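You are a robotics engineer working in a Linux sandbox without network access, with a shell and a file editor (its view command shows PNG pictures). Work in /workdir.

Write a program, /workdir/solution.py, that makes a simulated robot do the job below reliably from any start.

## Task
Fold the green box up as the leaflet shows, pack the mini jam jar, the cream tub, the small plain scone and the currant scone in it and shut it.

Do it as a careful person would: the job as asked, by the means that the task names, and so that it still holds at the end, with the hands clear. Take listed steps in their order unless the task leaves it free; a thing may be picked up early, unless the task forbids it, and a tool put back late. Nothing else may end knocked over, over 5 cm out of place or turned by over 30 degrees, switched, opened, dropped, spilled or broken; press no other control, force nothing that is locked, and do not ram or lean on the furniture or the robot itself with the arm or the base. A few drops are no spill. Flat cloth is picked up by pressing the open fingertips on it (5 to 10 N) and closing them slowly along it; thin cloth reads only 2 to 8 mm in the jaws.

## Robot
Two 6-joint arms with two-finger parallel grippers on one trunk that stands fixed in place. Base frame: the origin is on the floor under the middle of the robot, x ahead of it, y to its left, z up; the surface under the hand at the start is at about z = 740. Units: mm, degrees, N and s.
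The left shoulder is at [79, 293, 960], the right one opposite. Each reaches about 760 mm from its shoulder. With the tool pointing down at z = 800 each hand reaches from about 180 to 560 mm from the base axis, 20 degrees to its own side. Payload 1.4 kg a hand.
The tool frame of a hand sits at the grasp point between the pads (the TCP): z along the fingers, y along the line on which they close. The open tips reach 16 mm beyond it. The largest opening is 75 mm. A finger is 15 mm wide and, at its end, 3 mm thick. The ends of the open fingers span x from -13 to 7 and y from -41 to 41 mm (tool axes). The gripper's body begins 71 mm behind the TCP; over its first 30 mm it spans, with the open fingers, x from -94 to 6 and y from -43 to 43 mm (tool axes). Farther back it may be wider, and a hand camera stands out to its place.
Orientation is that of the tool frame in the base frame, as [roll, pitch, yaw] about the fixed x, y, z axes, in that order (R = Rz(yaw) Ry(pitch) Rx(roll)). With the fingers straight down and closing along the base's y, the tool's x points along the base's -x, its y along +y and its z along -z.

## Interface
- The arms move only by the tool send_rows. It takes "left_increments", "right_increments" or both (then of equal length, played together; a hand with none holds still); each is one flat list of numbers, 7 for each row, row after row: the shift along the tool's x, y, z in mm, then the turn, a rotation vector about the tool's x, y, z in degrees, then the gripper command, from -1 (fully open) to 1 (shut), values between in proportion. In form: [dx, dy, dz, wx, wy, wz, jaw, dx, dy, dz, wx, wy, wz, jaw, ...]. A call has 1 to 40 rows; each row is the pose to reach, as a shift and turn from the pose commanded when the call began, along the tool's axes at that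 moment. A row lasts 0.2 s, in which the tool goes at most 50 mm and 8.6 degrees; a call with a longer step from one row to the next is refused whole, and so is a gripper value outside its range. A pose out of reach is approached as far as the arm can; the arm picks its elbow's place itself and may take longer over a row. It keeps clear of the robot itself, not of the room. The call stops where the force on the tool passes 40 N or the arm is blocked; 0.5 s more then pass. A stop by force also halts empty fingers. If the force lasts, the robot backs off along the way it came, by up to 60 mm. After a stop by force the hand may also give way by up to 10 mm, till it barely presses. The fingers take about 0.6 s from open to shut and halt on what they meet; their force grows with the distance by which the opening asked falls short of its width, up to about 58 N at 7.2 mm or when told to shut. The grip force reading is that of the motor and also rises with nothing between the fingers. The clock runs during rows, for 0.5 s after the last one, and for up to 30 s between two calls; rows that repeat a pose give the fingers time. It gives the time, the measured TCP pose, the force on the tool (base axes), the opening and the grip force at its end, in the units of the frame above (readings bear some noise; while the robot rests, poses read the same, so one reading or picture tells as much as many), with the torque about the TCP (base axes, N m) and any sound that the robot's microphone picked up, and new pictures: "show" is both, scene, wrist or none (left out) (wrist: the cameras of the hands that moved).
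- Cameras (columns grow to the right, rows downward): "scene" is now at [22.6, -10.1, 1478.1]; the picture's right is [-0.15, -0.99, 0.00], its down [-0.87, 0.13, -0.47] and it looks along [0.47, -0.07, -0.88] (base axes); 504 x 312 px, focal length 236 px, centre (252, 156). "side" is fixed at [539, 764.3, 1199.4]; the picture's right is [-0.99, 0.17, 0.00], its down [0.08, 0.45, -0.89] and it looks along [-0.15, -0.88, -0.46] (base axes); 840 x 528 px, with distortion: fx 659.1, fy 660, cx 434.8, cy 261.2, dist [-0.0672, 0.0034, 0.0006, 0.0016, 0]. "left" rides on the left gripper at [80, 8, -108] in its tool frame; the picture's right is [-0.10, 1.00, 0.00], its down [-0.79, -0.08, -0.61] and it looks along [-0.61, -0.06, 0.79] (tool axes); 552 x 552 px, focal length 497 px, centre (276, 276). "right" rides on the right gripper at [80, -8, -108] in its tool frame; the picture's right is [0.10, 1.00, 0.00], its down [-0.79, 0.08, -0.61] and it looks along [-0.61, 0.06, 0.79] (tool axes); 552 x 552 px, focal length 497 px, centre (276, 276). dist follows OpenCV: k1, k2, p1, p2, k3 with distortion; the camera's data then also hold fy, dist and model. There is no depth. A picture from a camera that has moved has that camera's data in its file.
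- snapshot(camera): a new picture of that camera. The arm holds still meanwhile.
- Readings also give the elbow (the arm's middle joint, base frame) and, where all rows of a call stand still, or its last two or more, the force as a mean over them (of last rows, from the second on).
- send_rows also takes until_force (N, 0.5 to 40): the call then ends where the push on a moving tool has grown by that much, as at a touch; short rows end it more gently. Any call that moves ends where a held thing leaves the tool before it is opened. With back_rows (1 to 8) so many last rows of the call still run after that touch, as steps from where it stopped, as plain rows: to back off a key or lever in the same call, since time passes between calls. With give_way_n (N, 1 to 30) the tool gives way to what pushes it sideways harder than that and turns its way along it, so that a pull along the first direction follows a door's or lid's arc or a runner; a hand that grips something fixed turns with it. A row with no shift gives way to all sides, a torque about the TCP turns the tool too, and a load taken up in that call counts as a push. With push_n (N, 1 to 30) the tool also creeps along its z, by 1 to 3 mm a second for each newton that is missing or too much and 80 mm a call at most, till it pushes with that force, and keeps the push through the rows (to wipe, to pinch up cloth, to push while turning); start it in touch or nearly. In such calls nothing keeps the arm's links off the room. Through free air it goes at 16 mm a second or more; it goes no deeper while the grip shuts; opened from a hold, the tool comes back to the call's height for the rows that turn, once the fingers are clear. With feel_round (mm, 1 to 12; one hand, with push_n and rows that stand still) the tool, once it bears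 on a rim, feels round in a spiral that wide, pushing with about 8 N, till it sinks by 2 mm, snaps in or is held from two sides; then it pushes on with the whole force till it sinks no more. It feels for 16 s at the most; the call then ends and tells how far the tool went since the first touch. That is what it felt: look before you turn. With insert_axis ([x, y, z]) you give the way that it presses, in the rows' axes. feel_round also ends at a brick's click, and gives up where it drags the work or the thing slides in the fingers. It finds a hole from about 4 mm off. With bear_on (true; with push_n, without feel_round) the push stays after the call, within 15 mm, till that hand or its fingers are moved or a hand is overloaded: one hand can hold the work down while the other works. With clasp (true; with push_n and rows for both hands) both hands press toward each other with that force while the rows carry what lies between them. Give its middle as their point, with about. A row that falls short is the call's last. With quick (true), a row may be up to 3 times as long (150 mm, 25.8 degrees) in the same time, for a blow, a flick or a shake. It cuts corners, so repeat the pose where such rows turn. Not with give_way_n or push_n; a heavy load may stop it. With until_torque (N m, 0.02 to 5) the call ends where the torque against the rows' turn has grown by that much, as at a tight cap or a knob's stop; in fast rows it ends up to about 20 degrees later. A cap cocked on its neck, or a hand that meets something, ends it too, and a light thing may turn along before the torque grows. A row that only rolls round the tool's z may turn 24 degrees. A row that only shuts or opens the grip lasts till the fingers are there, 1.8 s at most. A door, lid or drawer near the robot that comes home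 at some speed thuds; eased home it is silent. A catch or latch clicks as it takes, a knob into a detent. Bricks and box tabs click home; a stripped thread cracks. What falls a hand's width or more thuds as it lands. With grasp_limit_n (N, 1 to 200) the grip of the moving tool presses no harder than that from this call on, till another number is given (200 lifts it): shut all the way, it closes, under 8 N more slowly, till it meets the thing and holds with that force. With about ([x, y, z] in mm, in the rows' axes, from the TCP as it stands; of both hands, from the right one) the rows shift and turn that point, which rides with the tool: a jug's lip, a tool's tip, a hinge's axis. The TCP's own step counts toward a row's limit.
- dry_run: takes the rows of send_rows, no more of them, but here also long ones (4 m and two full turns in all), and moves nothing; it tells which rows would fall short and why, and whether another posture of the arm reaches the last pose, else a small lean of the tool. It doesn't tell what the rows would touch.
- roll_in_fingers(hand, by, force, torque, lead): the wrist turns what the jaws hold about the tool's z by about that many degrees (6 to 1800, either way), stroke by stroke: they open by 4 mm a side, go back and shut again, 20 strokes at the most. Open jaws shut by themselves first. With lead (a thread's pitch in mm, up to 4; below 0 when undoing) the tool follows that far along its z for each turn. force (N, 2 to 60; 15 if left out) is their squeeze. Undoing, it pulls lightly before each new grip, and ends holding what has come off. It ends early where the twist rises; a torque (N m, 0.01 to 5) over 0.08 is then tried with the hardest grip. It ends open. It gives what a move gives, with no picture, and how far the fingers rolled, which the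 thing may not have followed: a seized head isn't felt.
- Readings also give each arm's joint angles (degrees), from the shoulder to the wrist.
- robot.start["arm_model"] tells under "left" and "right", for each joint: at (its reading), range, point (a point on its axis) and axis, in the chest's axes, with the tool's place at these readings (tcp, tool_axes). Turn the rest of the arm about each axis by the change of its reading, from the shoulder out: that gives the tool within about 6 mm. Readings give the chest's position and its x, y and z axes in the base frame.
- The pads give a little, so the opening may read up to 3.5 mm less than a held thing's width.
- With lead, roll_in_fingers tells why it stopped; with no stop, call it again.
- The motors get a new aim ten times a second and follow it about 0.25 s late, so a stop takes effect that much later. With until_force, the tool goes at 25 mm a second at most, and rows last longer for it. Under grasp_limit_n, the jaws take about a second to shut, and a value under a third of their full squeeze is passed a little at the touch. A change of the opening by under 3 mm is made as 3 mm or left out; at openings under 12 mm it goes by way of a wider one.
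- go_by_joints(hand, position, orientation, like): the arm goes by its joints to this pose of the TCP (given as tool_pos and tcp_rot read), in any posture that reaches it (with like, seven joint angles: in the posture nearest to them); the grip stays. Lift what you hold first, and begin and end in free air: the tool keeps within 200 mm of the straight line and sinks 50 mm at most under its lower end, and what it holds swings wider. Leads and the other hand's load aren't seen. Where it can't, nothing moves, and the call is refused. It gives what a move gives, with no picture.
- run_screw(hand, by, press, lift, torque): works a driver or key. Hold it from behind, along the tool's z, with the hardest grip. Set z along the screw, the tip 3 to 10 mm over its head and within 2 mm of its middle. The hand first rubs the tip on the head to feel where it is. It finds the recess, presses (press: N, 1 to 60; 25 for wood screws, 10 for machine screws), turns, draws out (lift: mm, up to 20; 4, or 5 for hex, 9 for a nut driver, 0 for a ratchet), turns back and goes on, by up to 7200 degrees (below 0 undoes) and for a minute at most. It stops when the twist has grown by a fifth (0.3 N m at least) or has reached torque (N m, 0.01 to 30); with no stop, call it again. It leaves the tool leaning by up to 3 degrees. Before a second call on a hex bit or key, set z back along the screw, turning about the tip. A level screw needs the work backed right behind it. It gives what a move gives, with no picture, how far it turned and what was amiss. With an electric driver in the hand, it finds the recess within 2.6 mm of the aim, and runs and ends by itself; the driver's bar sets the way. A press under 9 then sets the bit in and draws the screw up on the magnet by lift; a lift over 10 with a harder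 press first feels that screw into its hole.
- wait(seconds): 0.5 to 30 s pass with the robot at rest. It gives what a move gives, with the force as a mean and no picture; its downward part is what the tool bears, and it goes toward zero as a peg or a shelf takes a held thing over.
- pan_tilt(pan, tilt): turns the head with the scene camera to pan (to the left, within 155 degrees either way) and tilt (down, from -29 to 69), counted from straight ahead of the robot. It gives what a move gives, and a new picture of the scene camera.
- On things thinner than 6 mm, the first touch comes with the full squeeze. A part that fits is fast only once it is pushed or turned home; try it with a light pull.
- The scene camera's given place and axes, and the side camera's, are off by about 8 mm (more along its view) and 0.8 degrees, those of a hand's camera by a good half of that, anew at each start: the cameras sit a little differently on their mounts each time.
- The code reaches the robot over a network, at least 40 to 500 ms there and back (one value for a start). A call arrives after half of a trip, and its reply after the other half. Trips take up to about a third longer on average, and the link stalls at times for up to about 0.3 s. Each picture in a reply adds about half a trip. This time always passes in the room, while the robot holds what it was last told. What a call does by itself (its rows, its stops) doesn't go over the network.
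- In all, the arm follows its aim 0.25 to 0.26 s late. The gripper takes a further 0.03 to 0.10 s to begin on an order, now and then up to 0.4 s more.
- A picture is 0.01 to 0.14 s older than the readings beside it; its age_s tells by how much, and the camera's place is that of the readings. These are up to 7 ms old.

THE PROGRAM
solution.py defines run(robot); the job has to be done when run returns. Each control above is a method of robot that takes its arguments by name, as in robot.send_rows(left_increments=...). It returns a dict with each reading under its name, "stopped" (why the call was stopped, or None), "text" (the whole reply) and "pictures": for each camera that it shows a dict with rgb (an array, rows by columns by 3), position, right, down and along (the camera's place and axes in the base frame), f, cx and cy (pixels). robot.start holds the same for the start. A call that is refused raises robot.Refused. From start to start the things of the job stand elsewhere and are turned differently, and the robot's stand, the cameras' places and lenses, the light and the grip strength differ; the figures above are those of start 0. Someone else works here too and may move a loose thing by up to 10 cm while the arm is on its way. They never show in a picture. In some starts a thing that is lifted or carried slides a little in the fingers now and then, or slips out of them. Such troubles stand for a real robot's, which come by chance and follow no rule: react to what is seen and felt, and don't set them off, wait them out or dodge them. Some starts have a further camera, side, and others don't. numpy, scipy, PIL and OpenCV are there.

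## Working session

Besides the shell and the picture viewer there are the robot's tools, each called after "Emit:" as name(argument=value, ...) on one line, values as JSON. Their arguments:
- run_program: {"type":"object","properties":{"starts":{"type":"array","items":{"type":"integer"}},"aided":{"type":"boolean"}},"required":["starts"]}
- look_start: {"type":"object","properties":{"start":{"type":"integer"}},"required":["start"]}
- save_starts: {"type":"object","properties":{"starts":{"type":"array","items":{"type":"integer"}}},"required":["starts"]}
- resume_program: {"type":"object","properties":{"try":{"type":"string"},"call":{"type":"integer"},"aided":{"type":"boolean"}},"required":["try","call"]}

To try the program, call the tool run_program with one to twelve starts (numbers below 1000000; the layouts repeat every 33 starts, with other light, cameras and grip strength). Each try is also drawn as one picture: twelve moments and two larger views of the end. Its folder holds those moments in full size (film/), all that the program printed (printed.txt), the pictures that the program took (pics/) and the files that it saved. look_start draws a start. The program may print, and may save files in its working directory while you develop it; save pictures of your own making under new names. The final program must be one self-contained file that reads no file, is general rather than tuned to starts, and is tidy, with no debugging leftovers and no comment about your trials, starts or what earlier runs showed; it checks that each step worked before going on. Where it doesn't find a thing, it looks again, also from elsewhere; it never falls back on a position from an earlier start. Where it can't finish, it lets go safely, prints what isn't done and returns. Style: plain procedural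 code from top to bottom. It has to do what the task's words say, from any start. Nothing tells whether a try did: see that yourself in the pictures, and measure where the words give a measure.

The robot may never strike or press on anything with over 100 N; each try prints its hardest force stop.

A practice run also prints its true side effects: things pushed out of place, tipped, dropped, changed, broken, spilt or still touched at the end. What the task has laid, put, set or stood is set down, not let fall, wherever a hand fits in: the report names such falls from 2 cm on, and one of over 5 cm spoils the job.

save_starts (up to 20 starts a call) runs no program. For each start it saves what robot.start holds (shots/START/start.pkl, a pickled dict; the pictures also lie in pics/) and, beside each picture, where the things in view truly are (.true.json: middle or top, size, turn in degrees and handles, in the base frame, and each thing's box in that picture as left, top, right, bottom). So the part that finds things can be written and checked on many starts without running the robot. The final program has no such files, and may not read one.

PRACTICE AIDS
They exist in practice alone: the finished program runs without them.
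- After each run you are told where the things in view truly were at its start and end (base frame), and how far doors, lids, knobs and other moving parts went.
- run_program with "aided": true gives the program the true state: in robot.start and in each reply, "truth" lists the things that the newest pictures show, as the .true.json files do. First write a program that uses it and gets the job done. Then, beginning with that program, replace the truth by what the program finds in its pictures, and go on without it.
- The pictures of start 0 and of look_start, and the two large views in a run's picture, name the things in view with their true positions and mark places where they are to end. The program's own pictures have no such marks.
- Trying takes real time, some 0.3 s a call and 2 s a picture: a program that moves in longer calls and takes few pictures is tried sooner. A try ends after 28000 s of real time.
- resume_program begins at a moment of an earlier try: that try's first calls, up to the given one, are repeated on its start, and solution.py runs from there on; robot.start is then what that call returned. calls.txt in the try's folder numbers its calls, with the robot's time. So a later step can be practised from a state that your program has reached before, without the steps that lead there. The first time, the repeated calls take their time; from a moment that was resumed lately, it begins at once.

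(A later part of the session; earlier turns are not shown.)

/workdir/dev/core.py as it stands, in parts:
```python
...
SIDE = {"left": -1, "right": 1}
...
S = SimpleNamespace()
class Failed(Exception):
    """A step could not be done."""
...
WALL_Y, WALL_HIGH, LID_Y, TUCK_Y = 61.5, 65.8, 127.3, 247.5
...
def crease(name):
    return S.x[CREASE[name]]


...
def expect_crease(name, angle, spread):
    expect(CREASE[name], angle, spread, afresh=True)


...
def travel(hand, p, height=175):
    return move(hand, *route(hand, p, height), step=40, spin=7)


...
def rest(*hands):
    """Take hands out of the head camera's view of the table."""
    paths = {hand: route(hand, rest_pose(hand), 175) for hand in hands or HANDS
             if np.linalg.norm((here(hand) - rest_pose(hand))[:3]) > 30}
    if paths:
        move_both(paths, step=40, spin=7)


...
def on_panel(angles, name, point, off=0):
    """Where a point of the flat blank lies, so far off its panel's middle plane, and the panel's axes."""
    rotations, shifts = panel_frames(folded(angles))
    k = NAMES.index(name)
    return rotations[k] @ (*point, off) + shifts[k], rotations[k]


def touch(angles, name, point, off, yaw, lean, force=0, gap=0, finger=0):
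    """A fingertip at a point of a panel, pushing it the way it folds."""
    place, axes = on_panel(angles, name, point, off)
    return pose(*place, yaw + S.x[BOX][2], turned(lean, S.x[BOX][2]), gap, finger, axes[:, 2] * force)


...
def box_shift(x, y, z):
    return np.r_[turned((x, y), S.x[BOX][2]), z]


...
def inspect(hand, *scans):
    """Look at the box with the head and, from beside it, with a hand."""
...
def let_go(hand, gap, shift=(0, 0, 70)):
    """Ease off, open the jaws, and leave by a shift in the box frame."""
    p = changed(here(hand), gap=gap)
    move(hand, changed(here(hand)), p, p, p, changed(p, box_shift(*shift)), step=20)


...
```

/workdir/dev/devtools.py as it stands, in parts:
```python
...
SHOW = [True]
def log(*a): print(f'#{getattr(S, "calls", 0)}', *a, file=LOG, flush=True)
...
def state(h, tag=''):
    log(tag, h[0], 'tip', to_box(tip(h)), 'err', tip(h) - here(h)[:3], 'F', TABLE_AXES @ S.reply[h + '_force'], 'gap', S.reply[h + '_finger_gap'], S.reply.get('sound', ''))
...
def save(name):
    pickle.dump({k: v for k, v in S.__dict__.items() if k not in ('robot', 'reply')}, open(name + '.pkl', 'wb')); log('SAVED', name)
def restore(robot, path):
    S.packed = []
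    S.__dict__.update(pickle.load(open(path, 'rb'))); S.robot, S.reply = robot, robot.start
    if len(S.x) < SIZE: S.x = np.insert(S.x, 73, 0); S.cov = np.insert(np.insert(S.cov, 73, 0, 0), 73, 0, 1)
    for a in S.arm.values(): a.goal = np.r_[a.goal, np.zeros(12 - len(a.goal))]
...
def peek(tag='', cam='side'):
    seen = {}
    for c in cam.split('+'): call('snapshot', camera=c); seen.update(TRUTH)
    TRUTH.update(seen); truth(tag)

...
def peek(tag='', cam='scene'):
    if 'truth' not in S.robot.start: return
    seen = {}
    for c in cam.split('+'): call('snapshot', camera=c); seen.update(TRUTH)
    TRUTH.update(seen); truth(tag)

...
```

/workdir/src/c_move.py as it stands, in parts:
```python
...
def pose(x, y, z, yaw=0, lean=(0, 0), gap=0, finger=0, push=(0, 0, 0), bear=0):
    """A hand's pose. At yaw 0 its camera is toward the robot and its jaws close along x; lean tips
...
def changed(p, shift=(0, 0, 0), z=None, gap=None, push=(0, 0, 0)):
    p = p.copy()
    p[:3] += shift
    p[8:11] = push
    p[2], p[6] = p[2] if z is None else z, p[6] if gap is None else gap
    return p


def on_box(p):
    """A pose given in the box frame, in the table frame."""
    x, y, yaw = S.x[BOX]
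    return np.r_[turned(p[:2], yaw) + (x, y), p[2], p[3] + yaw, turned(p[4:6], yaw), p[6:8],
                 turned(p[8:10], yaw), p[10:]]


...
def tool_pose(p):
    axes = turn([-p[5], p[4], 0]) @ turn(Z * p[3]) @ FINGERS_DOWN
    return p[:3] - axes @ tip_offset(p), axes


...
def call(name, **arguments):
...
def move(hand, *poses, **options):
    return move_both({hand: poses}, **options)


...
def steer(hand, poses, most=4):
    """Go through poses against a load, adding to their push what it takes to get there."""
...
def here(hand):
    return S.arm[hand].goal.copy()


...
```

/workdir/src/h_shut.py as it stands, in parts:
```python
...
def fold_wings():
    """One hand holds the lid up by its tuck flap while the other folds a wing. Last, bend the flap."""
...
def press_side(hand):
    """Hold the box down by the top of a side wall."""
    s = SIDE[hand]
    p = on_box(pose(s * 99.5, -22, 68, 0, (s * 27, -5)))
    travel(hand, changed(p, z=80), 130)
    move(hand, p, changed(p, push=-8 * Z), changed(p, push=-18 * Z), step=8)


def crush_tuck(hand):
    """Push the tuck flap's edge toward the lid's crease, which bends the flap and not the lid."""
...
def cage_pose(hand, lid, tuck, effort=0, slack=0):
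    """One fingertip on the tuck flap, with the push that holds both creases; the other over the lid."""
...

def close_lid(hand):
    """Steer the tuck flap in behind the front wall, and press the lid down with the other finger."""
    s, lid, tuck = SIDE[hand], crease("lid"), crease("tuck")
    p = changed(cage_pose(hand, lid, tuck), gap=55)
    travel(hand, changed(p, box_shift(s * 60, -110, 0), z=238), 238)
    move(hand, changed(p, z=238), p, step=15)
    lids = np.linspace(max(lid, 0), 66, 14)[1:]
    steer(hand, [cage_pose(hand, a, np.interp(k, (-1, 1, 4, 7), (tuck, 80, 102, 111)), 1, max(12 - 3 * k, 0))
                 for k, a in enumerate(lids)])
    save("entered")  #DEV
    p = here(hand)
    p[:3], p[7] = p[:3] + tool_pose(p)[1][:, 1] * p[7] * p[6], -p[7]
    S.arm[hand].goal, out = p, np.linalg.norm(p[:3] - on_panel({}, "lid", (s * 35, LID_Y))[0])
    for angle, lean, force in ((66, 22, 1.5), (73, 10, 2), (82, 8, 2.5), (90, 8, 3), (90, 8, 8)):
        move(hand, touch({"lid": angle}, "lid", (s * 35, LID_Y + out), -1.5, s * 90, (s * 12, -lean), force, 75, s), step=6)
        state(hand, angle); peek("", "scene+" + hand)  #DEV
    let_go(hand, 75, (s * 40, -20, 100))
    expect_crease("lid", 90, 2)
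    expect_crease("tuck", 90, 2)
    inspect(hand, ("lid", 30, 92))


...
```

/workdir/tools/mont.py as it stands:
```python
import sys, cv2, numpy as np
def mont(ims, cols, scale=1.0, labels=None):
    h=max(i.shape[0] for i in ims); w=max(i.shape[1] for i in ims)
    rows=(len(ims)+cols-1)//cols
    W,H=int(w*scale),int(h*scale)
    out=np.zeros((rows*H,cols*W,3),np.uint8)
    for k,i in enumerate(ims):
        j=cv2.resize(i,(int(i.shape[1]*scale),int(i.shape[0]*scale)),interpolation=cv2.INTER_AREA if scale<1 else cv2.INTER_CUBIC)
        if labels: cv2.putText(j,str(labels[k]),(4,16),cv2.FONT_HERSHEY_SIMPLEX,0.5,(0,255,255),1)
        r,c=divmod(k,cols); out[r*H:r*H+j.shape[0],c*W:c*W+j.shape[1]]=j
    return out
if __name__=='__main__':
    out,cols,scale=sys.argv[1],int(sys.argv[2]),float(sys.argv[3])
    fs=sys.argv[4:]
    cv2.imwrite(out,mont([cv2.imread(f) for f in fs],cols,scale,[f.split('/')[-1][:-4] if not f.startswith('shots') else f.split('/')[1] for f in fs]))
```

```bash
cd /workdir && cat dev/devtools.py tools/lg.sh tools/ll.sh tools/x.sh tools/build.py; ls exp; cat exp/e9.py
```

```text
# development hooks, appended to the build
import pickle, os
np.set_printoptions(suppress=True, linewidth=220, precision=1)
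LOG = open('log.txt', 'a') if 'runs' in os.getcwd() else None
TRUTH = {}
SHOW = [True]
def log(*a): print(f'#{getattr(S, "calls", 0)}', *a, file=LOG, flush=True)
def note_truth(r):
    extra = [k for k in r if not k.startswith(('left', 'right', 'chest', 'head')) and k not in ('clock', 'stopped', 'text', 'pictures', 'truth', 'taken', 'arm_model', 'stops so far')]
    if extra: log('EXTRA', {k: r[k] for k in extra})
    for l in r.get('text', '').split('\n'):
        if any(w in l for w in ('sound', 'click', 'thud', 'heard', 'microphone')): log('TEXT', l[:200])
    if r.get('truth') and r.get('pictures'):
        TRUTH.clear(); TRUTH.update({t['name']: t for t in r['truth']})
def short(n): return ''.join(w[0] if w in ('left', 'right') else w[:2].capitalize() for w in n.replace(' wall', '').replace('lid wing', 'wing').replace(' flap', '').split())
def truth(tag=''):
    b = TRUTH.get('green box')
    log(tag, 'TRUTH', ' '.join(f"{short(n[10:])}={t['now']:.0f}" for n, t in sorted(TRUTH.items()) if 'now' in t and abs(t['now']) > 0.7), b and (-b['centre'][1], b['centre'][0], b['centre'][2], b['yaw'] + 90, b['tilt']))
def estimate(tag=''):
    log(tag, 'EST', ' '.join(f"{short(n)}={crease(n):.0f}" for n in sorted(CREASE) if abs(crease(n)) > 0.7), S.x[BOX])
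def state(h, tag=''):
    log(tag, h[0], 'tip', to_box(tip(h)), 'err', tip(h) - here(h)[:3], 'F', TABLE_AXES @ S.reply[h + '_force'], 'gap', S.reply[h + '_finger_gap'], S.reply.get('sound', ''))
def show_fit(shot, pixels, met, change, prior):
    if not SHOW[0]: return
    log('fit', shot.camera, f'{met.sum()}/{len(met)}', change[:9])
    im = shot.rgb[..., ::-1].copy(); im[shot.hidden > 0] //= 2
    for p, m in zip(pixels, met): cv2.circle(im, (int(p[0]), int(p[1])), 1, (0, 255, 255) if m else (0, 0, 255), -1)
    os.makedirs('fit', exist_ok=True); cv2.imwrite(f'fit/{S.calls:03d}_{shot.camera}.jpg', im)
def save(name):
    pickle.dump({k: v for k, v in S.__dict__.items() if k not in ('robot', 'reply')}, open(name + '.pkl', 'wb')); log('SAVED', name)
def restore(robot, path):
    S.packed = []
    S.__dict__.update(pickle.load(open(path, 'rb'))); S.robot, S.reply = robot, robot.start
    if len(S.x) < SIZE: S.x = np.insert(S.x, 73, 0); S.cov = np.insert(np.insert(S.cov, 73, 0, 0), 73, 0, 1)
    for a in S.arm.values(): a.goal = np.r_[a.goal, np.zeros(12 - len(a.goal))]
def fold_state(**angles):
    x = S.x.copy()
    for k, v in angles.items():
        for n in CREASE:
            if n == k.replace('_', ' ') or n.endswith(' ' + k.replace('_', ' ')) and k not in ('front', 'back'): x[CREASE[n]] = v
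    return x
_G = np.array([(a, b, 0) for a in np.arange(-240, 241, 5.) for b in np.arange(-127, 310, 5.)]); _K = panel_at(_G); _G, _K = np.r_[_G[_K >= 0], EDGE_POINT], np.r_[_K[_K >= 0], EDGE_PANEL]
def panel_cloud(x):
    R, t = panel_frames(x); return np.einsum('nij,nj->ni', R[_K], _G) + t[_K]
def spheres_at(h, p):
    j, m = joints_for(h, p); return body_spheres(h, j, p[6]), m
def clear_panels(sp, x, skip=(), ignore=0, at=None):
    P = panel_cloud(x); k = np.array([not any(NAMES[i] == s for s in skip) for i in range(len(NAMES))])[_K]
    if ignore: sp = sp[np.linalg.norm(sp[:, :3] - at, axis=1) > ignore]
    d = np.linalg.norm(sp[:, None, :3] - P[k][None], axis=2) - sp[:, 3:] - 1.5; i = np.unravel_index(d.argmin(), d.shape)
    return round(d[i]), NAMES[_K[k][i[1]]]
def clear_arms(a, b): return round((np.linalg.norm(a[:, None, :3] - b[None, :, :3], axis=2) - a[:, None, 3] - b[None, :, 3]).min())
def offline(box=(0, 390, 0)):
    import types
    set_up(types.SimpleNamespace(start=pickle.load(open('/workdir/shots/2/start.pkl', 'rb')))); S.x[BOX] = box
def peek(tag='', cam='side'):
    seen = {}
    for c in cam.split('+'): call('snapshot', camera=c); seen.update(TRUTH)
    TRUTH.update(seen); truth(tag)

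def note_move(plans):
    if LOG is None: return
    with open('moves.txt', 'a') as f:
        for h in plans:
            a = S.arm[h]; c = solve_joints(h, *a.command, a.joints)[0]
            print(SIDE[h], *np.r_[a.goal, a.joints, c, read_joints(h), a.way, S.reply[h + '_force']].round(3), file=f)
from scipy.spatial import ConvexHull
def _hull(v): return ConvexHull(np.array(v, float)).equations
def _box(x, y, z): return _hull([(a, b, c) for a in x for b in y for c in z])
_FINGER = {'tip': _hull([(x, y, z) for z, xs, t in ((16, (-4, 7.5), 2.5), (-8, (-26, 7.5), 6.5)) for x in xs for y in (0, t)]),
           'finger': _hull([(x, y, z) for z, xs, t in ((-8, (-26, 7.5), 6.5), (-29, (-45, 7.5), 15)) for x in xs for y in (0, t)]),
           'root': _hull([(x, y, z) for z, xs, t in ((-29, (-45, 7.5), 15), (-50, (-93, 7.5), 23), (-66, (-93, 7.5), 23)) for x in xs for y in (0, t)])}
_BODY = {'plate': _box((-94, 7), (-43, 43), (-80, -66)), 'motor': _box((-70, -12), (-29, 29), (-200, -80)), 'strut': _box((-12, 75), (-12, 12), (-120, -104)), 'camera': _box((70, 104), (-24, 24), (-127, -88))}
def grip_clear(p, x, skip=(), parts=None):
    "least distances of the gripper's parts to panels and table: list of (distance, part, panel)"
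    place, axes = tool_pose(p); keep = ~np.isin(_K, [NAMES.index(s) for s in skip]); L = (panel_cloud(x)[keep] - place) @ axes; K = _K[keep]; out = []
    F = np.c_[L[:, 0], abs(L[:, 1]) - p[6] / 2, L[:, 2]]
    for group, Q in ((_FINGER, F), (_BODY, L)):
        for name, eq in group.items():
            d = (Q @ eq[:, :3].T + eq[:, 3]).max(1) - 1.5
            for k in np.unique(K[d < 30]): out.append((round(d[K == k].min()), name, short(NAMES[k])))
    for name, v in (('root', [(-93, s * (p[6] / 2 + 23), -50) for s in (-1, 1)]), ('plate', [(a, b, -66) for a in (-94, 7) for b in (-43, 43)]), ('camera', [(a, b, c) for a in (70, 104) for b in (-24, 24) for c in (-127, -88)])):
        out.append((round((place + np.array(v) @ axes.T)[:, 2].min()), name, 'table'))
    return sorted(out)
def platform_clear(sp):
    sp = sp[:-7]; d = np.c_[np.maximum(sp[:, 1] - np.where(sp[:, 2] > 60, 160, 140), 0), np.maximum(sp[:, 2] - 125, 0)]
    return round((np.linalg.norm(d, axis=1) - sp[:, 3]).min())
def report(h, p, x, tag='', other=None, under=6):
    sp, m = spheres_at(h, p); seen = {}
    for d, part, panel in grip_clear(p, x):
        if d < under: seen.setdefault((part, panel), d)
    print(tag, f'j{m:.0f} pl{platform_clear(sp)}', '' if other is None else f'arm{clear_arms(sp, other)}', ' '.join(f'{a}/{b}:{d}' for (a, b), d in seen.items()))

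def cheat(h=None, off=(0, 0)):
    "set the estimate from the truth"
    peek('cheat', 'side+scene'); b = TRUTH['green box']; rock = b['tilt']
    S.x[BOX] = (-b['centre'][1] + off[0], b['centre'][0] - 61.5 * (1 - cos(rock)) + off[1], b['yaw'] + 90); S.x[CREASE['floor']] = rock
    for n, t in TRUTH.items():
        k = n[10:].replace(' wall top', ' top').replace(' wall', '').replace('lid wing', 'wing').replace(' flap', '').replace('lid tuck', 'tuck')
        if 'now' in t and k in CREASE: S.x[CREASE[k]] = t['now']
        elif 'now' in t: log('UNKNOWN', n)

def true_name(n): return n[10:].replace(' wall top', ' top').replace(' wall', '').replace('lid wing', 'wing').replace(' flap', '').replace('lid tuck', 'tuck')
def compare(tag=''):
    "estimate against the truth of the newest picture"
    b = TRUTH.get('green box'); out = []; T = {true_name(n): t['now'] for n, t in TRUTH.items() if 'now' in t and n.startswith('green box')}
    if b: T['floor'] = b['tilt']; out.append(f"d{S.x[BOX] - (-b['centre'][1], b['centre'][0] - 61.5 * (1 - cos(b['tilt'])), b['yaw'] + 90)}")
    out += [f"{short(n)}={crease(n):.0f}" + (f"/{T[n]:.0f}" if n in T and abs(T[n] - crease(n)) > 1.5 else '' if n in T else '?') for n in NAMES if abs(crease(n)) > 1.5 or abs(T.get(n, 0)) > 1.5]
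    log('CMP', tag, S.x[BOX], *out)
_KEPT = {}
def keep_truth(merge=False):
    if merge: TRUTH.update({k: v for k, v in _KEPT.items() if k not in TRUTH})
    _KEPT.clear(); _KEPT.update(TRUTH)
def peek(tag='', cam='scene'):
    if 'truth' not in S.robot.start: return
    seen = {}
    for c in cam.split('+'): call('snapshot', camera=c); seen.update(TRUTH)
    TRUTH.update(seen); truth(tag)

def note_room(h, p):
    sp = spheres_at(h, p)[0]; a = platform_clear(sp); b = clear_arms(sp, spheres_at(OTHER[h], S.arm[OTHER[h]].goal)[0])
    if a < 12 or b < 10: log('TIGHT', h, 'platform', a, 'arms', b, p[:7])
#!/bin/bash
d=$(ls -dt /workdir/runs/*/ | head -1); echo $d; cut -c1-240 $d/log.txt | sed 's/  */ /g; s/\[ /[/g; s/ \]/]/g; s/\.0,/,/g' | awk '/TRUTH/{sub(/^#[0-9]+ /,""); sub(/TRUTH/,""); printf " |%s", $0; next}{printf "\n%s",$0}' | grep . | tail -n ${1:-200}; tail -4 $d/printed.txt
/workdir/tools/lg.sh ${1:-200} | sed 's/ [lr]\(Ou\|To\|In\|FrEa\|BaEa\)=[0-9?/]*//g; s/array//g; s/np.float64//g; s/ \(Fr\|Ba\)=\(8[89]\|9[01]\)?\?//g' | grep -v 'spotted\|close \|SAVED p'
#!/bin/bash
# x.sh [exp.py] : build dev solution (src + dev hooks + optional experiment that redefines run)
cd /workdir; python3 tools/build.py dev $1
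"""build.py dev [exp.py] -> dev/core.py + solution.py (with hooks) ; build.py final -> clean solution.py"""
import glob,sys
src=''.join(open(f).read() for f in sorted(glob.glob('/workdir/src/*.py')))
if sys.argv[1]=='final':
    open('/workdir/solution.py','w').write(''.join(l for l in src.splitlines(True) if '#DEV' not in l).rstrip()+'\n')
else:
    src+='\n'+open('/workdir/dev/devtools.py').read(); open('/workdir/dev/core.py','w').write(src)
    open('/workdir/solution.py','w').write(src+'\n'+(open(sys.argv[2]).read() if len(sys.argv)>2 else ''))
e1.py
e2.py
e3.py
e4.py
e5.py
e6.py
e7.py
e8.py
e9.py
lib.py
def run(robot):
    restore(robot,'/workdir/runs/076_start2/box.pkl'); SHOW[0]=False; pack(); save('packed'); shut()
```

```bash
cd /workdir && tools/ll.sh 60; ls runs/082_start2/pics | tail -30
```

```text
/workdir/runs/082_start2/
#346 closed tub r tip [430. 127.7 9.9] err [1. 1. -2.1] F [1.4 1. 2.1] gap 50.6 
#350 put tub r tip [44.3 -23.4 14.7] err [0.4 -2. -0.3] F [0.2 0.6 4.2] gap 50.6 
#356 aligned [3. 6. 0.5] []
#356 CMP [-2.6 387.2 1.] d[-6.6 2.2 0.]
#356 grasp first scone 2.6 left 54 24
#362 closed first scone l tip [-466.9 -70.3 9.5] err [0.7 0.1 -2.5] F [-0.1 -0.3 2.] gap 41.0 
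#366 put first scone l tip [-16.7 -22.9 13.1] err [-0.7 -1.5 -1.9] F [0. 0.9 1.6] gap 41.0 
#371 aligned [3. 6. 0.5] []
#371 CMP [-2.6 387.3 1.] d[-6.6 2.3 0.]
#374 tuck r tip [54.6 66.3 218.] err [-0.4 0.3 -1.5] F [0.5 -2.8 0.6] gap 2.0  |flat  lWi=172 Li=-1 Tu=-1 (5, 384, 741, 1, 0)
#384 aligned [7.5 4.5 1.5] [('left wing', 97, 96)]
#384 CMP [-1.8 388. 1.3] d[-6.8 4. 0.3] lWi=96
#387 tuck l tip [-56.2 67.8 217.8] err [-1.2 1.2 -1.7] F [0. 0.9 2.1] gap 2.2  |flat  lWi=96 Li=-2 rWi=172 (4, 383, 742, 1, 0)
#398 aligned [-7.5 1.5 -0.5] [('right wing', 97, 99)]
#398 CMP [-2.6 386.5 1.2] d[-7.6 3.5 0.2] Li=-1 lWi=96 rWi=99/96 |bent  lWi=96 rWi=96 Tu=83 (4, 383, 745, 1, 3)
#406 aligned [3. 5.2 0.5] [('lid', -2, 3), ('tuck', 40, 39)]
#406 CMP [-2. 386.6 1.2] d[-7. 3.6 0.2] Li=5? Tu=40? lWi=96 rWi=99/96
#406 SAVED wings |(17, (46.429962093845404), 1.5)  lWi=96 Li=-1 rWi=96 Tu=43 (5, 383, 741, 1, 0) |(24, 70, 2.2)  lWi=96 Li=-2 rWi=96 Tu=65 (5, 383, 741, 1, 0) |(24, 95, 2.5)  lWi=96 Li=-6 rWi=96 Tu=94 (5, 383, 741, 1, 0) |(24, 117, 3.5)  lWi=96 Li=-8 rWi=96 Tu=103 (5, 383, 741, 1, 0) |(24, 117, 5)  Ba=87 lWi=96 Li=-9 rWi=96 Tu=102 (5, 383, 741, 1, 0)
#429 aligned [-6. 5.2 -1.5] [('lid', 0, 3), ('tuck', 57, 57)]
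#429 CMP [-2. 386.6 1.1] d[-7. 3.6 0.1]/90 Tu=56/59 lWi=96 rWi=99/96
#429 SAVED tuck
#432 (([-0. , 0.2, -2.]), ([0., 0., 0.])) r tip [36. 24.9 198.8] err [0.9 4.3 0.3] F [-0.6 2.9 2.2] gap 43.9  | lWi=96 Li=5 rWi=96 Tu=67 (5, 383, 741, 1, 0)
#434 (([-0. , 0.7, -2.5]), ([-0.1, -0.3, 0.])) r tip [35.7 14.1 189.2] err [0.6 5.8 1.9] F [-1.4 3.5 4.] gap 43.9  | lWi=96 Li=9 rWi=96 Tu=80 (5, 383, 741, 1, 0)
#436 (([-0. , 0.7, -2.5]), ([-0.2, -0.8, -0.1])) r tip [35.3 11.2 188.5] err [0.2 3. 1.2] F [0. 2.2 2.8] gap 43.7  | lWi=96 Li=10 rWi=96 Tu=79 (5, 383, 741, 1, 0)
#438 (([-0. , 1.1, -2.7]), ([-0.3, -1. , -0.2])) r tip [35.7 2.7 181.2] err [0.6 4.2 3.4] F [-0.5 3.9 5.1] gap 40.9  | lWi=96 Li=14 rWi=96 Tu=86 (5, 383, 741, 1, 0)
#440 (([-0. , 1.1, -2.7]), ([-0.5, -1.2, -0.6])) r tip [35.3 0. 179.8] err [0.3 1.6 2.1] F [1.4 -1. 2.9] gap 40.7  | lWi=96 Li=16 rWi=96 Tu=86 (5, 383, 741, 1, 0)
#442 (([-0. , 1.5, -2.9]), ([-0.6, -1.3, -0.9])) r tip [35.7 -8.3 170.3] err [0.7 1.3 2.8] F [-0.4 2.9 5.] gap 37.6  | lWi=96 Li=20 rWi=96 Tu=94 (5, 383, 741, 1, 0)
#444 (([-0. , 2. , -3.1]), ([-0.8, -1.2, -1.4])) r tip [35.7 -17.8 158.3] err [0.7 -2. 1.1] F [0.1 -1.3 5.2] gap 34.7  | lWi=96 Li=28 rWi=96 Tu=102 (5, 383, 741, 1, 0)
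#446 (([-0. , 2.4, -3.]), ([-1. , -1. , -1.7])) r tip [36.7 -26.1 148.9] err [1.8 -4. 0.2] F [0.4 -2.1 6.3] gap 34.7  | lWi=96 Li=34 rWi=96 Tu=102 (5, 383, 741, 1, 0)
#448 (([-0.1, 2.8, -2.9]), ([-1.2, -0.6, -2.1])) r tip [36.3 -33.1 138.7] err [1.4 -5.5 -1.1] F [-0.6 -0.4 5.4] gap 34.7  | lWi=96 Li=40 rWi=96 Tu=105 (5, 383, 741, 1, 0)
#450 (([-0.1, 2.8, -2.9]), ([-1.3, -0. , -2.3])) r tip [36.3 -32.5 138.5] err [1.4 -4.9 -1.2] F [2. -3.4 5.3] gap 34.7  | lWi=96 Li=40 rWi=96 Tu=106 (5, 383, 741, 1, 0)
#452 (([-0.1, 2.8, -2.9]), ([-1.4, 0.4, -2.4])) r tip [36. -31.5 138.9] err [1.1 -3.9 -0.8] F [-1.6 -1.3 5.9] gap 34.7  | lWi=96 Li=40 rWi=96 Tu=107 (5, 383, 741, 1, 0)
#454 (([-0.1, 3.1, -2.7]), ([-1.4, 0.8, -2.5])) r tip [36.5 -33.9 127.7] err [1.5 -1.8 -2.9] F [1.4 -2.6 5.5] gap 34.7  | lWi=96 Li=46 rWi=95 Tu=116 (5, 383, 741, 1, 0)
#456 (([-0.1, 3.3, -2.4]), ([-1.5, 0.8, -2.1])) r tip [35.4 -37.5 120.9] err [0.4 -0.3 -1.2] F [1.3 -1.8 5.6] gap 34.7  | lWi=96 Li=48 rWi=95 Tu=116 (5, 383, 741, 1, 0)
#458 (([-0.1, 3.5, -2.1]), ([-1.4, 0.7, -1.9])) r tip [33. -36.6 113.7] err [-2.1 4.9 0.5] F [3.1 -5.1 3.9] gap 38.0  | lWi=95 Li=46 rWi=95 Tu=125 (5, 383, 741, 1, 0)
#460 (([-0.1, 3.5, -2.1]), ([-1.3, 0.2, -1.6])) r tip [32.7 -33.6 114.2] err [-2.5 7.9 1.] F [1.6 -1.9 2.1] gap 37.4  | lWi=95 Li=46 rWi=95 Tu=122 (5, 383, 741, 1, 0)
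#462 (([-0.1, 3.5, -2.1]), ([-1.1, -0.7, -1.1])) r tip [32.7 -34.7 113.8] err [-2.5 6.9 0.6] F [0.9 0. 2.1] gap 37.4  | lWi=95 Li=46 rWi=95 Tu=122 (5, 383, 741, 1, 0)
#464 (([-0.1, 3.7, -1.8]), ([-0.9, -1.4, -0.7])) r tip [32.6 -37.5 109.7] err [-2.6 7.6 5.8] F [-2.8 1.5 3.9] gap 37.6  | lWi=95 Li=48 rWi=95 Tu=122 (5, 383, 741, 1, 0)
#466 (([-0.1, 3.7, -1.8]), ([-0.9, -1.9, -1.2])) r tip [32.1 -38.5 109.1] err [-3.1 6.6 5.2] F [0.7 -0.5 4.2] gap 37.8  | lWi=95 Li=48 rWi=95 Tu=121 (5, 383, 741, 1, 0)
#468 (([-0.1, 3.7, -1.8]), ([-0.9, -2.3, -1.6])) r tip [32.2 -42.6 105.] err [-2.8 2.5 1.1] F [3.3 -3.2 3.1] gap 37.8  | lWi=95 Li=52 rWi=95 Tu=118 (5, 383, 741, 1, 0)
#470 (([-0.1, 3.8, -1.5]), ([-0.7, -2.6, -1.5])) r tip [33.9 -45.7 97.3] err [-1.1 2.2 2.9] F [0.9 -0.6 5.] gap 38.9  | lWi=95 Li=57 rWi=95 Tu=117 (5, 383, 741, 1, 0)
#472 (([-0.1, 3.9, -1.2]), ([-0.7, -2.6, -1.9])) r tip [33.8 -50.1 87.6] err [-1.2 -0.2 3.] F [0.4 -0.5 5.8] gap 39.8  | lWi=95 Li=63 rWi=95 Tu=114 (5, 383, 741, 1, 0)
#473 SAVED entered
#474 66 r tip [34.1 -8.6 107.1] err [-1. 5.5 1.9] F [1.5 -0.6 0.1] gap 74.9  | lWi=95 Li=61 rWi=95 Tu=86 (5, 383, 741, 1, 0)
#477 73 r tip [34.2 -12.8 97.5] err [-0.9 5.4 2.1] F [1.8 -1.7 0.9] gap 74.9  | lWi=95 Li=69 rWi=95 Tu=71 (5, 383, 741, 1, 0)
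#480 82 r tip [34.1 -17. 83.9] err [-1. 4.6 1.5] F [-0.9 0.6 2.4] gap 74.9  | lWi=95 Li=79 rWi=95 Tu=71 (5, 383, 741, 1, 0)
#483 90 r tip [33.7 -18.3 76.3] err [-1.4 4.6 5.8] F [0.1 1. 5.3] gap 74.7  | lWi=95 Li=85 rWi=95 Tu=63 (5, 383, 741, 1, 0)
#486 90 r tip [34.5 -19. 73.6] err [-0.6 3.9 3.1] F [0.4 0.7 9.7] gap 74.9  | lWi=95 Li=86 rWi=95 Tu=56 (5, 383, 741, 1, 0)
#492 aligned [-6.8 1.5 0.] [('lid', 90, 90)]
#492 CMP [-2.7 386. 2.1] d[-7.7 3. 1.1]/91/91 Li=91/53 Tu=90/57 lWi=96 rWi=99/95
#495 aligned [3. 3. -0.8] [('lid', 91, 90)]
#495 CMP [-1.6 385.8 1.3] d[-7.6 2.8 0.3] Li=90? Tu=90? lWi=96? rWi=99?
529_right.json
529_right.png
532_right.json
532_right.png
534_scene.json
534_scene.png
535_right.json
535_right.png
537_scene.json
537_scene.png
538_right.json
538_right.png
540_scene.json
540_scene.png
541_right.json
541_right.png
543_scene.json
543_scene.png
544_right.json
544_right.png
546_scene.json
546_scene.png
547_right.json
547_right.png
550_scene.json
550_scene.png
551_right.json
551_right.png
554_scene.json
554_scene.png
```

```bash
cd /workdir && rm -f view/a.png; python3 tools/mont.py view/a.png 3 1 runs/082_start2/pics/550_scene.png runs/082_start2/pics/551_right.png runs/082_start2/pics/554_scene.png
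```

```text
(no output)
```

View /workdir/view/a.png

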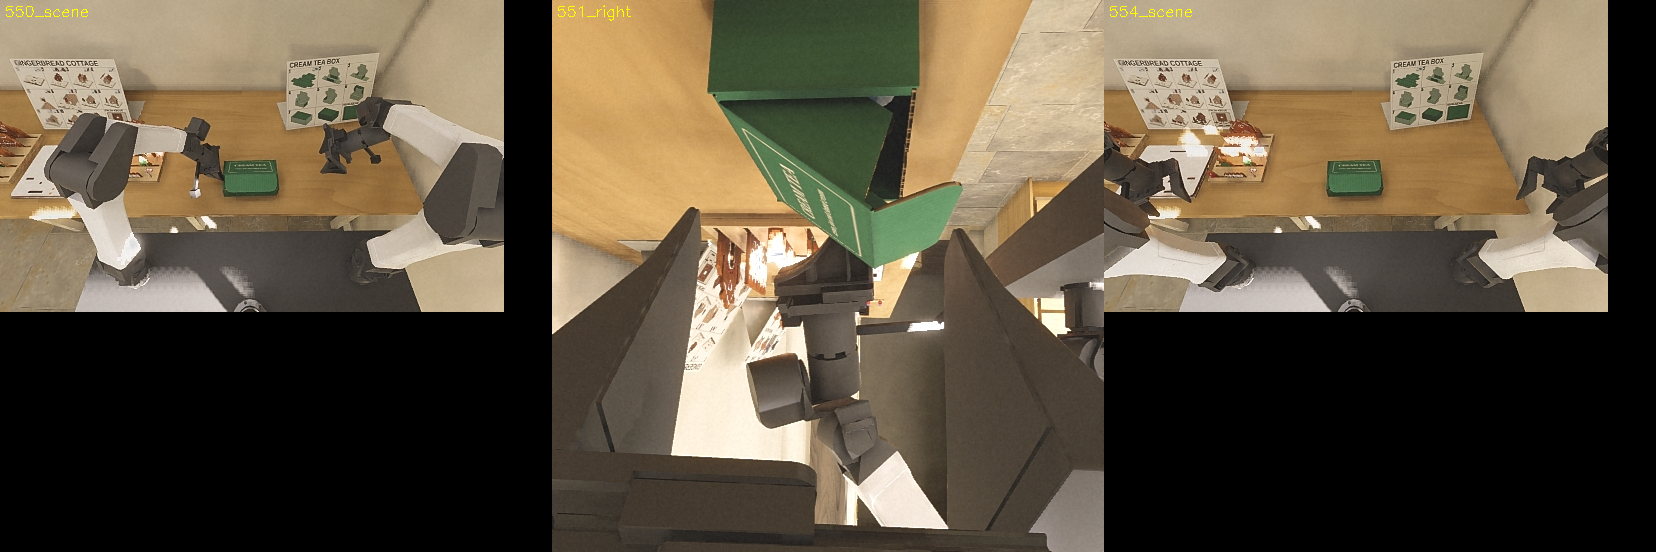

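```bash
cd /workdir && python3 - <<'E'
import re
s=open('src/h_shut.py').read()
a=s.index('def close_lid(hand):'); b=s.index('def run(robot):')
new='''def enter_tuck(hand):
    """Steer the tuck flap in behind the front wall, and take the lid over with the other finger."""
    s, lid, tuck = SIDE[hand], crease("lid"), crease("tuck")
    p = changed(cage_pose(hand, lid, tuck), gap=55)
    travel(hand, changed(p, box_shift(s * 60, -110, 0), z=238), 238)
    move(hand, changed(p, z=238), p, step=15)
    lids = np.linspace(max(lid, 0), 74, 16)[1:]
    steer(hand, [cage_pose(hand, a, np.interp(k, (-1, 1, 4, 9, 12, 14), (tuck, 80, 100, 111, 111, 106)), 1, max(12 - 3 * k, 0))
                 for k, a in enumerate(lids)])
    save("entered")  #DEV
    p = here(hand)
    p[:3], p[7] = p[:3] + tool_pose(p)[1][:, 1] * p[7] * p[6], -p[7]
    S.arm[hand].goal = p
    expect_crease("lid", 76, 3)


def press_lid(hand):
    """Press the lid down with the fingertip that is farther from the robot."""
    s = SIDE[hand]
    for angle, lean, force in ((crease("lid"), 24, 2), (84, 12, 3), (90, 8, 4), (90, 8, 9)):
        move(hand, touch({"lid": angle}, "lid", (s * 35, LID_Y + 85), -1.5, s * 90, (s * 12, -lean), force, 75, s), step=5)
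        state(hand, angle); peek("", "scene+" + hand)  #DEV
    let_go(hand, 75, (s * 40, -20, 100))


def lift_lid(hand):
    """Raise the lid again with a finger under the tuck flap's edge."""
    def at(lid, below=0, force=0):
        edge, axes = on_panel({"lid": lid}, "tuck", (SIDE[hand] * 30, 307.8))
        p = on_box(pose(0, 0, 0, SIDE[hand] * 90, (SIDE[hand] * 12, -42)))
        way = on_panel({"lid": lid}, "lid", (0, 0))[1][:, 2]
        return changed(p, edge - p[:3] + 20 * tool_pose(p)[1][:, 2] - (7 + below) * Z, push=-way * force)

    lid = crease("lid")
    travel(hand, changed(at(lid, 8), box_shift(40, -45, 0)), 150)
    move(hand, at(lid, 8), step=15)
    move(hand, *[at(a, 0, 1) for a in np.linspace(lid, -14, 7)], step=12)
    peek("lifted", "scene+" + hand)  #DEV
    move(hand, at(5), at(15, 10), changed(at(15, 10), box_shift(40, -50, 0)), step=15)
    expect_crease("lid", 2, 5)
    inspect(hand, ("lid", -15, 60), ("tuck", 30, 90))


def close_lid():
    """The left hand holds the box while the right one shuts it."""
    for _ in range(5):
        press_side("left")
        if crease("lid") > 64:
            travel("right", touch({}, "lid", (35, LID_Y + 85), -25, 90, (12, -24), 0, 75, 1), 170)
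        else:
            if crease("lid") > 15:
                lift_lid("right")
            if crease("tuck") < 52:
                crush_tuck("right")
            save("tuck")  #DEV
            enter_tuck("right")
        press_lid("right")
        if lid_is_shut():
            return
    raise Failed("the lid does not stay shut")


def lid_is_shut():
    let_go("left", 0, (-20, 0, 90))
    rest("left")
    expect_crease("lid", 90, 2)
    expect_crease("tuck", 75, 2)
    inspect("right", ("lid", 9, 92), ("tuck", 36, 110))
    return crease("lid") > 86


def shut():
    fold_wings()
    save("wings")  #DEV
    close_lid()
    rest()


'''
open('src/h_shut.py','w').write(s[:a]+new+s[b:])
E
cat > exp/e9.py <<'E'
def run(robot):
    restore(robot,'/workdir/runs/082_start2/entered.pkl'); SHOW[0]=False
    hand='right'
    ex=np.array([0,-2.0,-1.5])
    for a,t in ((70,109),(74,106)):
        p=cage_pose(hand,a,t,1); move(hand,changed(p,push=p[8:11]+ex),step=8); state(hand,a); peek('',hand)
    p = here(hand)
    p[:3], p[7] = p[:3] + tool_pose(p)[1][:, 1] * p[7] * p[6], -p[7]
    S.arm[hand].goal = p
    log('out', np.linalg.norm(p[:3] - on_panel({}, "lid", (35, LID_Y))[0]))
    expect_crease("lid", 76, 3)
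    press_lid(hand); SHOW[0]=True
    log(lid_is_shut()); rest(); call('wait',seconds=10); peek('end')
E
tools/x.sh exp/e9.py; grep -n "" runs/082_start2/calls.txt | sed -n 470,476p | cut -c1-100
```

```text
470:470 933.7 s send_rows
471:471 934.2 s snapshot
472:472 936.2 s send_rows
473:473 936.6 s snapshot
474:474 938.4 s send_rows
475:475 938.9 s snapshot
476:476 939.4 s snapshot
```

Emit:
resume_program(try="082_start2", call=473, aided=true)

```text
start 2: the program ran to its end; ended at 987 s after 25 calls; force stops 0; side effects: none; picture: runs/083_start2/film.png
truly, at the start (base frame, mm): green box middle [388.0, -44.0, 742.0], turned -90.0 degrees; mini jam jar middle [568.0, -282.0, 761.0], turned -25.0 degrees; green box inside top [392.0, -44.0, 743.0], turned -90.0 degrees; cream tub middle [515.0, -431.0, 757.0], turned -10.0 degrees; small plain scone middle [658.0, 192.0, 758.0], turned 87.0 degrees; currant scone middle [363.0, 282.0, 758.0], turned 44.0 degrees; green box right front ear middle [295.0, -171.0, 742.0], turned to -0.0 degrees (shut 90.0, open 0.0); green box left front ear middle [295.0, 84.0, 742.0], turned to -0.0 degrees (shut 90.0, open 0.0); green box right outer wall middle [389.0, -180.0, 742.0], turned to 0.0 degrees (shut 90.0, open 0.0); green box right wall top middle [389.0, -216.0, 742.0], turned to -0.0 degrees (shut 90.0, open 0.0); green box right inner wall middle [389.0, -252.0, 742.0], turned to -0.0 degrees (shut 90.0, open 0.0); green box front wall middle [294.0, -44.0, 742.0], turned to -0.0 degrees (shut 90.0, open 0.0); green box left outer wall middle [388.0, 93.0, 742.0], turned to 0.0 degrees (shut 90.0, open 0.0); green box right back ear middle [482.0, -171.0, 742.0], turned to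 -0.0 degrees (shut 90.0, open 0.0); green box left wall top middle [388.0, 129.0, 742.0], turned to -0.0 degrees (shut 90.0, open 0.0); green box left inner wall middle [388.0, 165.0, 742.0], turned to -0.0 degrees (shut 90.0, open 0.0)
truly, at the end (base frame, mm): green box middle [380.0, -7.0, 741.0], turned -91.0 degrees; mini jam jar middle [404.0, -29.0, 764.0], turned -29.0 degrees; green box inside top [384.0, -7.0, 743.0], turned -91.0 degrees; cream tub middle [356.0, -53.0, 760.0], turned 5.0 degrees; small plain scone middle [403.0, 36.0, 761.0], turned 99.0 degrees; currant scone middle [354.0, 11.0, 761.0], turned 75.0 degrees; gingerbread fence middle [399.0, 468.0, 770.0], turned -90.0 degrees; red door biscuit middle [399.0, 551.0, 777.0], turned -90.0 degrees; striped candy cane middle [399.0, 384.0, 786.0], turned -90.0 degrees; flat-topped fir biscuit middle [449.0, 518.0, 785.0], turned -90.0 degrees; pointed fir biscuit middle [449.0, 422.0, 791.0], turned -90.0 degrees; gingerbread side wall middle [499.0, 501.0, 784.0], turned -90.0 degrees; gingerbread chimney middle [499.0, 387.0, 784.0], turned -90.0 degrees; slotted biscuit stand middle [499.0, 470.0, 751.0], turned -90.0 degrees; gingerbread roof panel middle [549.0, 470.0, 798.0], turned -90.0 degrees; iced cake board middle [439.0, 760.0, 749.0], turned -90.0 degrees
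truly, parts that move: green box right front ear turns from 90 (shut) to 0 (open) degrees: -0 at the start, -0 to 89.6 on the way, 89.6 at the end; green box left front ear turns from 90 (shut) to 0 (open) degrees: -0 at the start, -0 to 90.5 on the way, 89.5 at the end; green box right outer wall turns from 90 (shut) to 0 (open) degrees: 0 at the start, 0 to 89.6 on the way, 89.6 at the end; green box right wall top turns from 90 (shut) to 0 (open) degrees: -0 at the start, -0 to 83.3 on the way, 83.3 at the end; green box right inner wall turns from 90 (shut) to 0 (open) degrees: -0 at the start, -0 to 96.5 on the way, 96 at the end; green box front wall turns from 90 (shut) to 0 (open) degrees: -0 at the start, -0 to 89.6 on the way, 89.2 at the end; green box left outer wall turns from 90 (shut) to 0 (open) degrees: 0 at the start, 0 to 90.4 on the way, 89.6 at the end; green box right back ear turns from 90 (shut) to 0 (open) degrees: -0 at the start, -0 to 89.6 on the way, 89.6 at the end
```

```bash
cd /workdir && tools/ll.sh 60
```

```text
/workdir/runs/083_start2/
#474 70 r tip [33.9 -55.7 77.2] err [-1. -3.7 0.5] F [0.5 -3.7 4.1] gap 43.6  | lWi=95 Li=70 rWi=95 Tu=104 (6, 383, 741, 1, 0)
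#476 74 r tip [34.7 -54.3 70.] err [-0.3 -0.1 1.2] F [-0.6 -1.8 2.9] gap 47.7  | lWi=95 Li=73 rWi=95 Tu=105 (6, 383, 741, 1, 0)
#477 out 80.02871905438036
#478 76.0 r tip [36.7 -0.4 103.8] err [1.3 18.4 12.9] F [4.3 1.9 4.] gap 74.5  | Fr=85 lWi=95 Li=66 rWi=95 Tu=99 (6, 382, 741, 0, 0)
#481 84 r tip [33.1 -4.5 87.9] err [-2.2 16.7 8.5] F [2.2 0.2 2.6] gap 75.1  | lWi=95 Li=72 rWi=95 Tu=102 (7, 380, 741, -1, 0)
#484 90 r tip [33.4 -12.7 71.2] err [-1.8 9.4 0.7] F [1.3 -0.1 2.] gap 75.1  | lWi=95 Li=88 rWi=95 Tu=91 (7, 380, 741, -1, 0)
#487 90 r tip [34.7 -15.5 67.1] err [-0.5 6.6 -3.4] F [-2. 2.5 8.5] gap 75.1  | lWi=95 Li=91 rWi=95 Tu=89 (7, 380, 741, -1, 0)
#495 aligned [-2.2 -3. -0.2] [('lid', 90, 90), ('tuck', 75, 84)]
#495 fit scene 331/346 [0.1 -0.1 -0. 0. 0. 0. 4.7 -0.3 -1.]
#495 fit right 90/153 [1.7 0.1 2.4 -0.1 -0. 0.1 -0.7 0.6 0.3]
#495 CMP [-0.3 384. 0.2] d[-7.3 4. 1.2] Li=92 Tu=85? lWi=96? rWi=99/95
#495 True |end  (7, 380, 741, -1, 0)
```

```bash
cd /workdir && tail -3 runs/083_start2/log.txt | cut -c1-400; ls runs/083_start2/fit runs/083_start2/film; rm -f view/a.png; python3 tools/mont.py view/a.png 2 1.2 runs/083_start2/fit/*.jpg
```

```text
#495 CMP  [ -0.3 384.    0.2] d[-7.3  4.   1.2] Fr=88? Ba=89? Li=92 Tu=85? lOu=90? lTo=90? lIn=90? lFrEa=90? lBaEa=90? lWi=96? rOu=89 rTo=90/83 rIn=90/96 rFrEa=90 rBaEa=90 rWi=99/95
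#495 True
#498 end TRUTH  (7.0, 380.0, 741.0, -1.0, 0)
runs/083_start2/film:
00_604s.png
01_638s.png
02_711s.png
03_750s.png
04_793s.png
05_880s.png
06_928s.png
07_948s.png
08_950s.png
09_953s.png
10_986s.png
11_987s.png

runs/083_start2/fit:
495_right.jpg
495_scene.jpg
```

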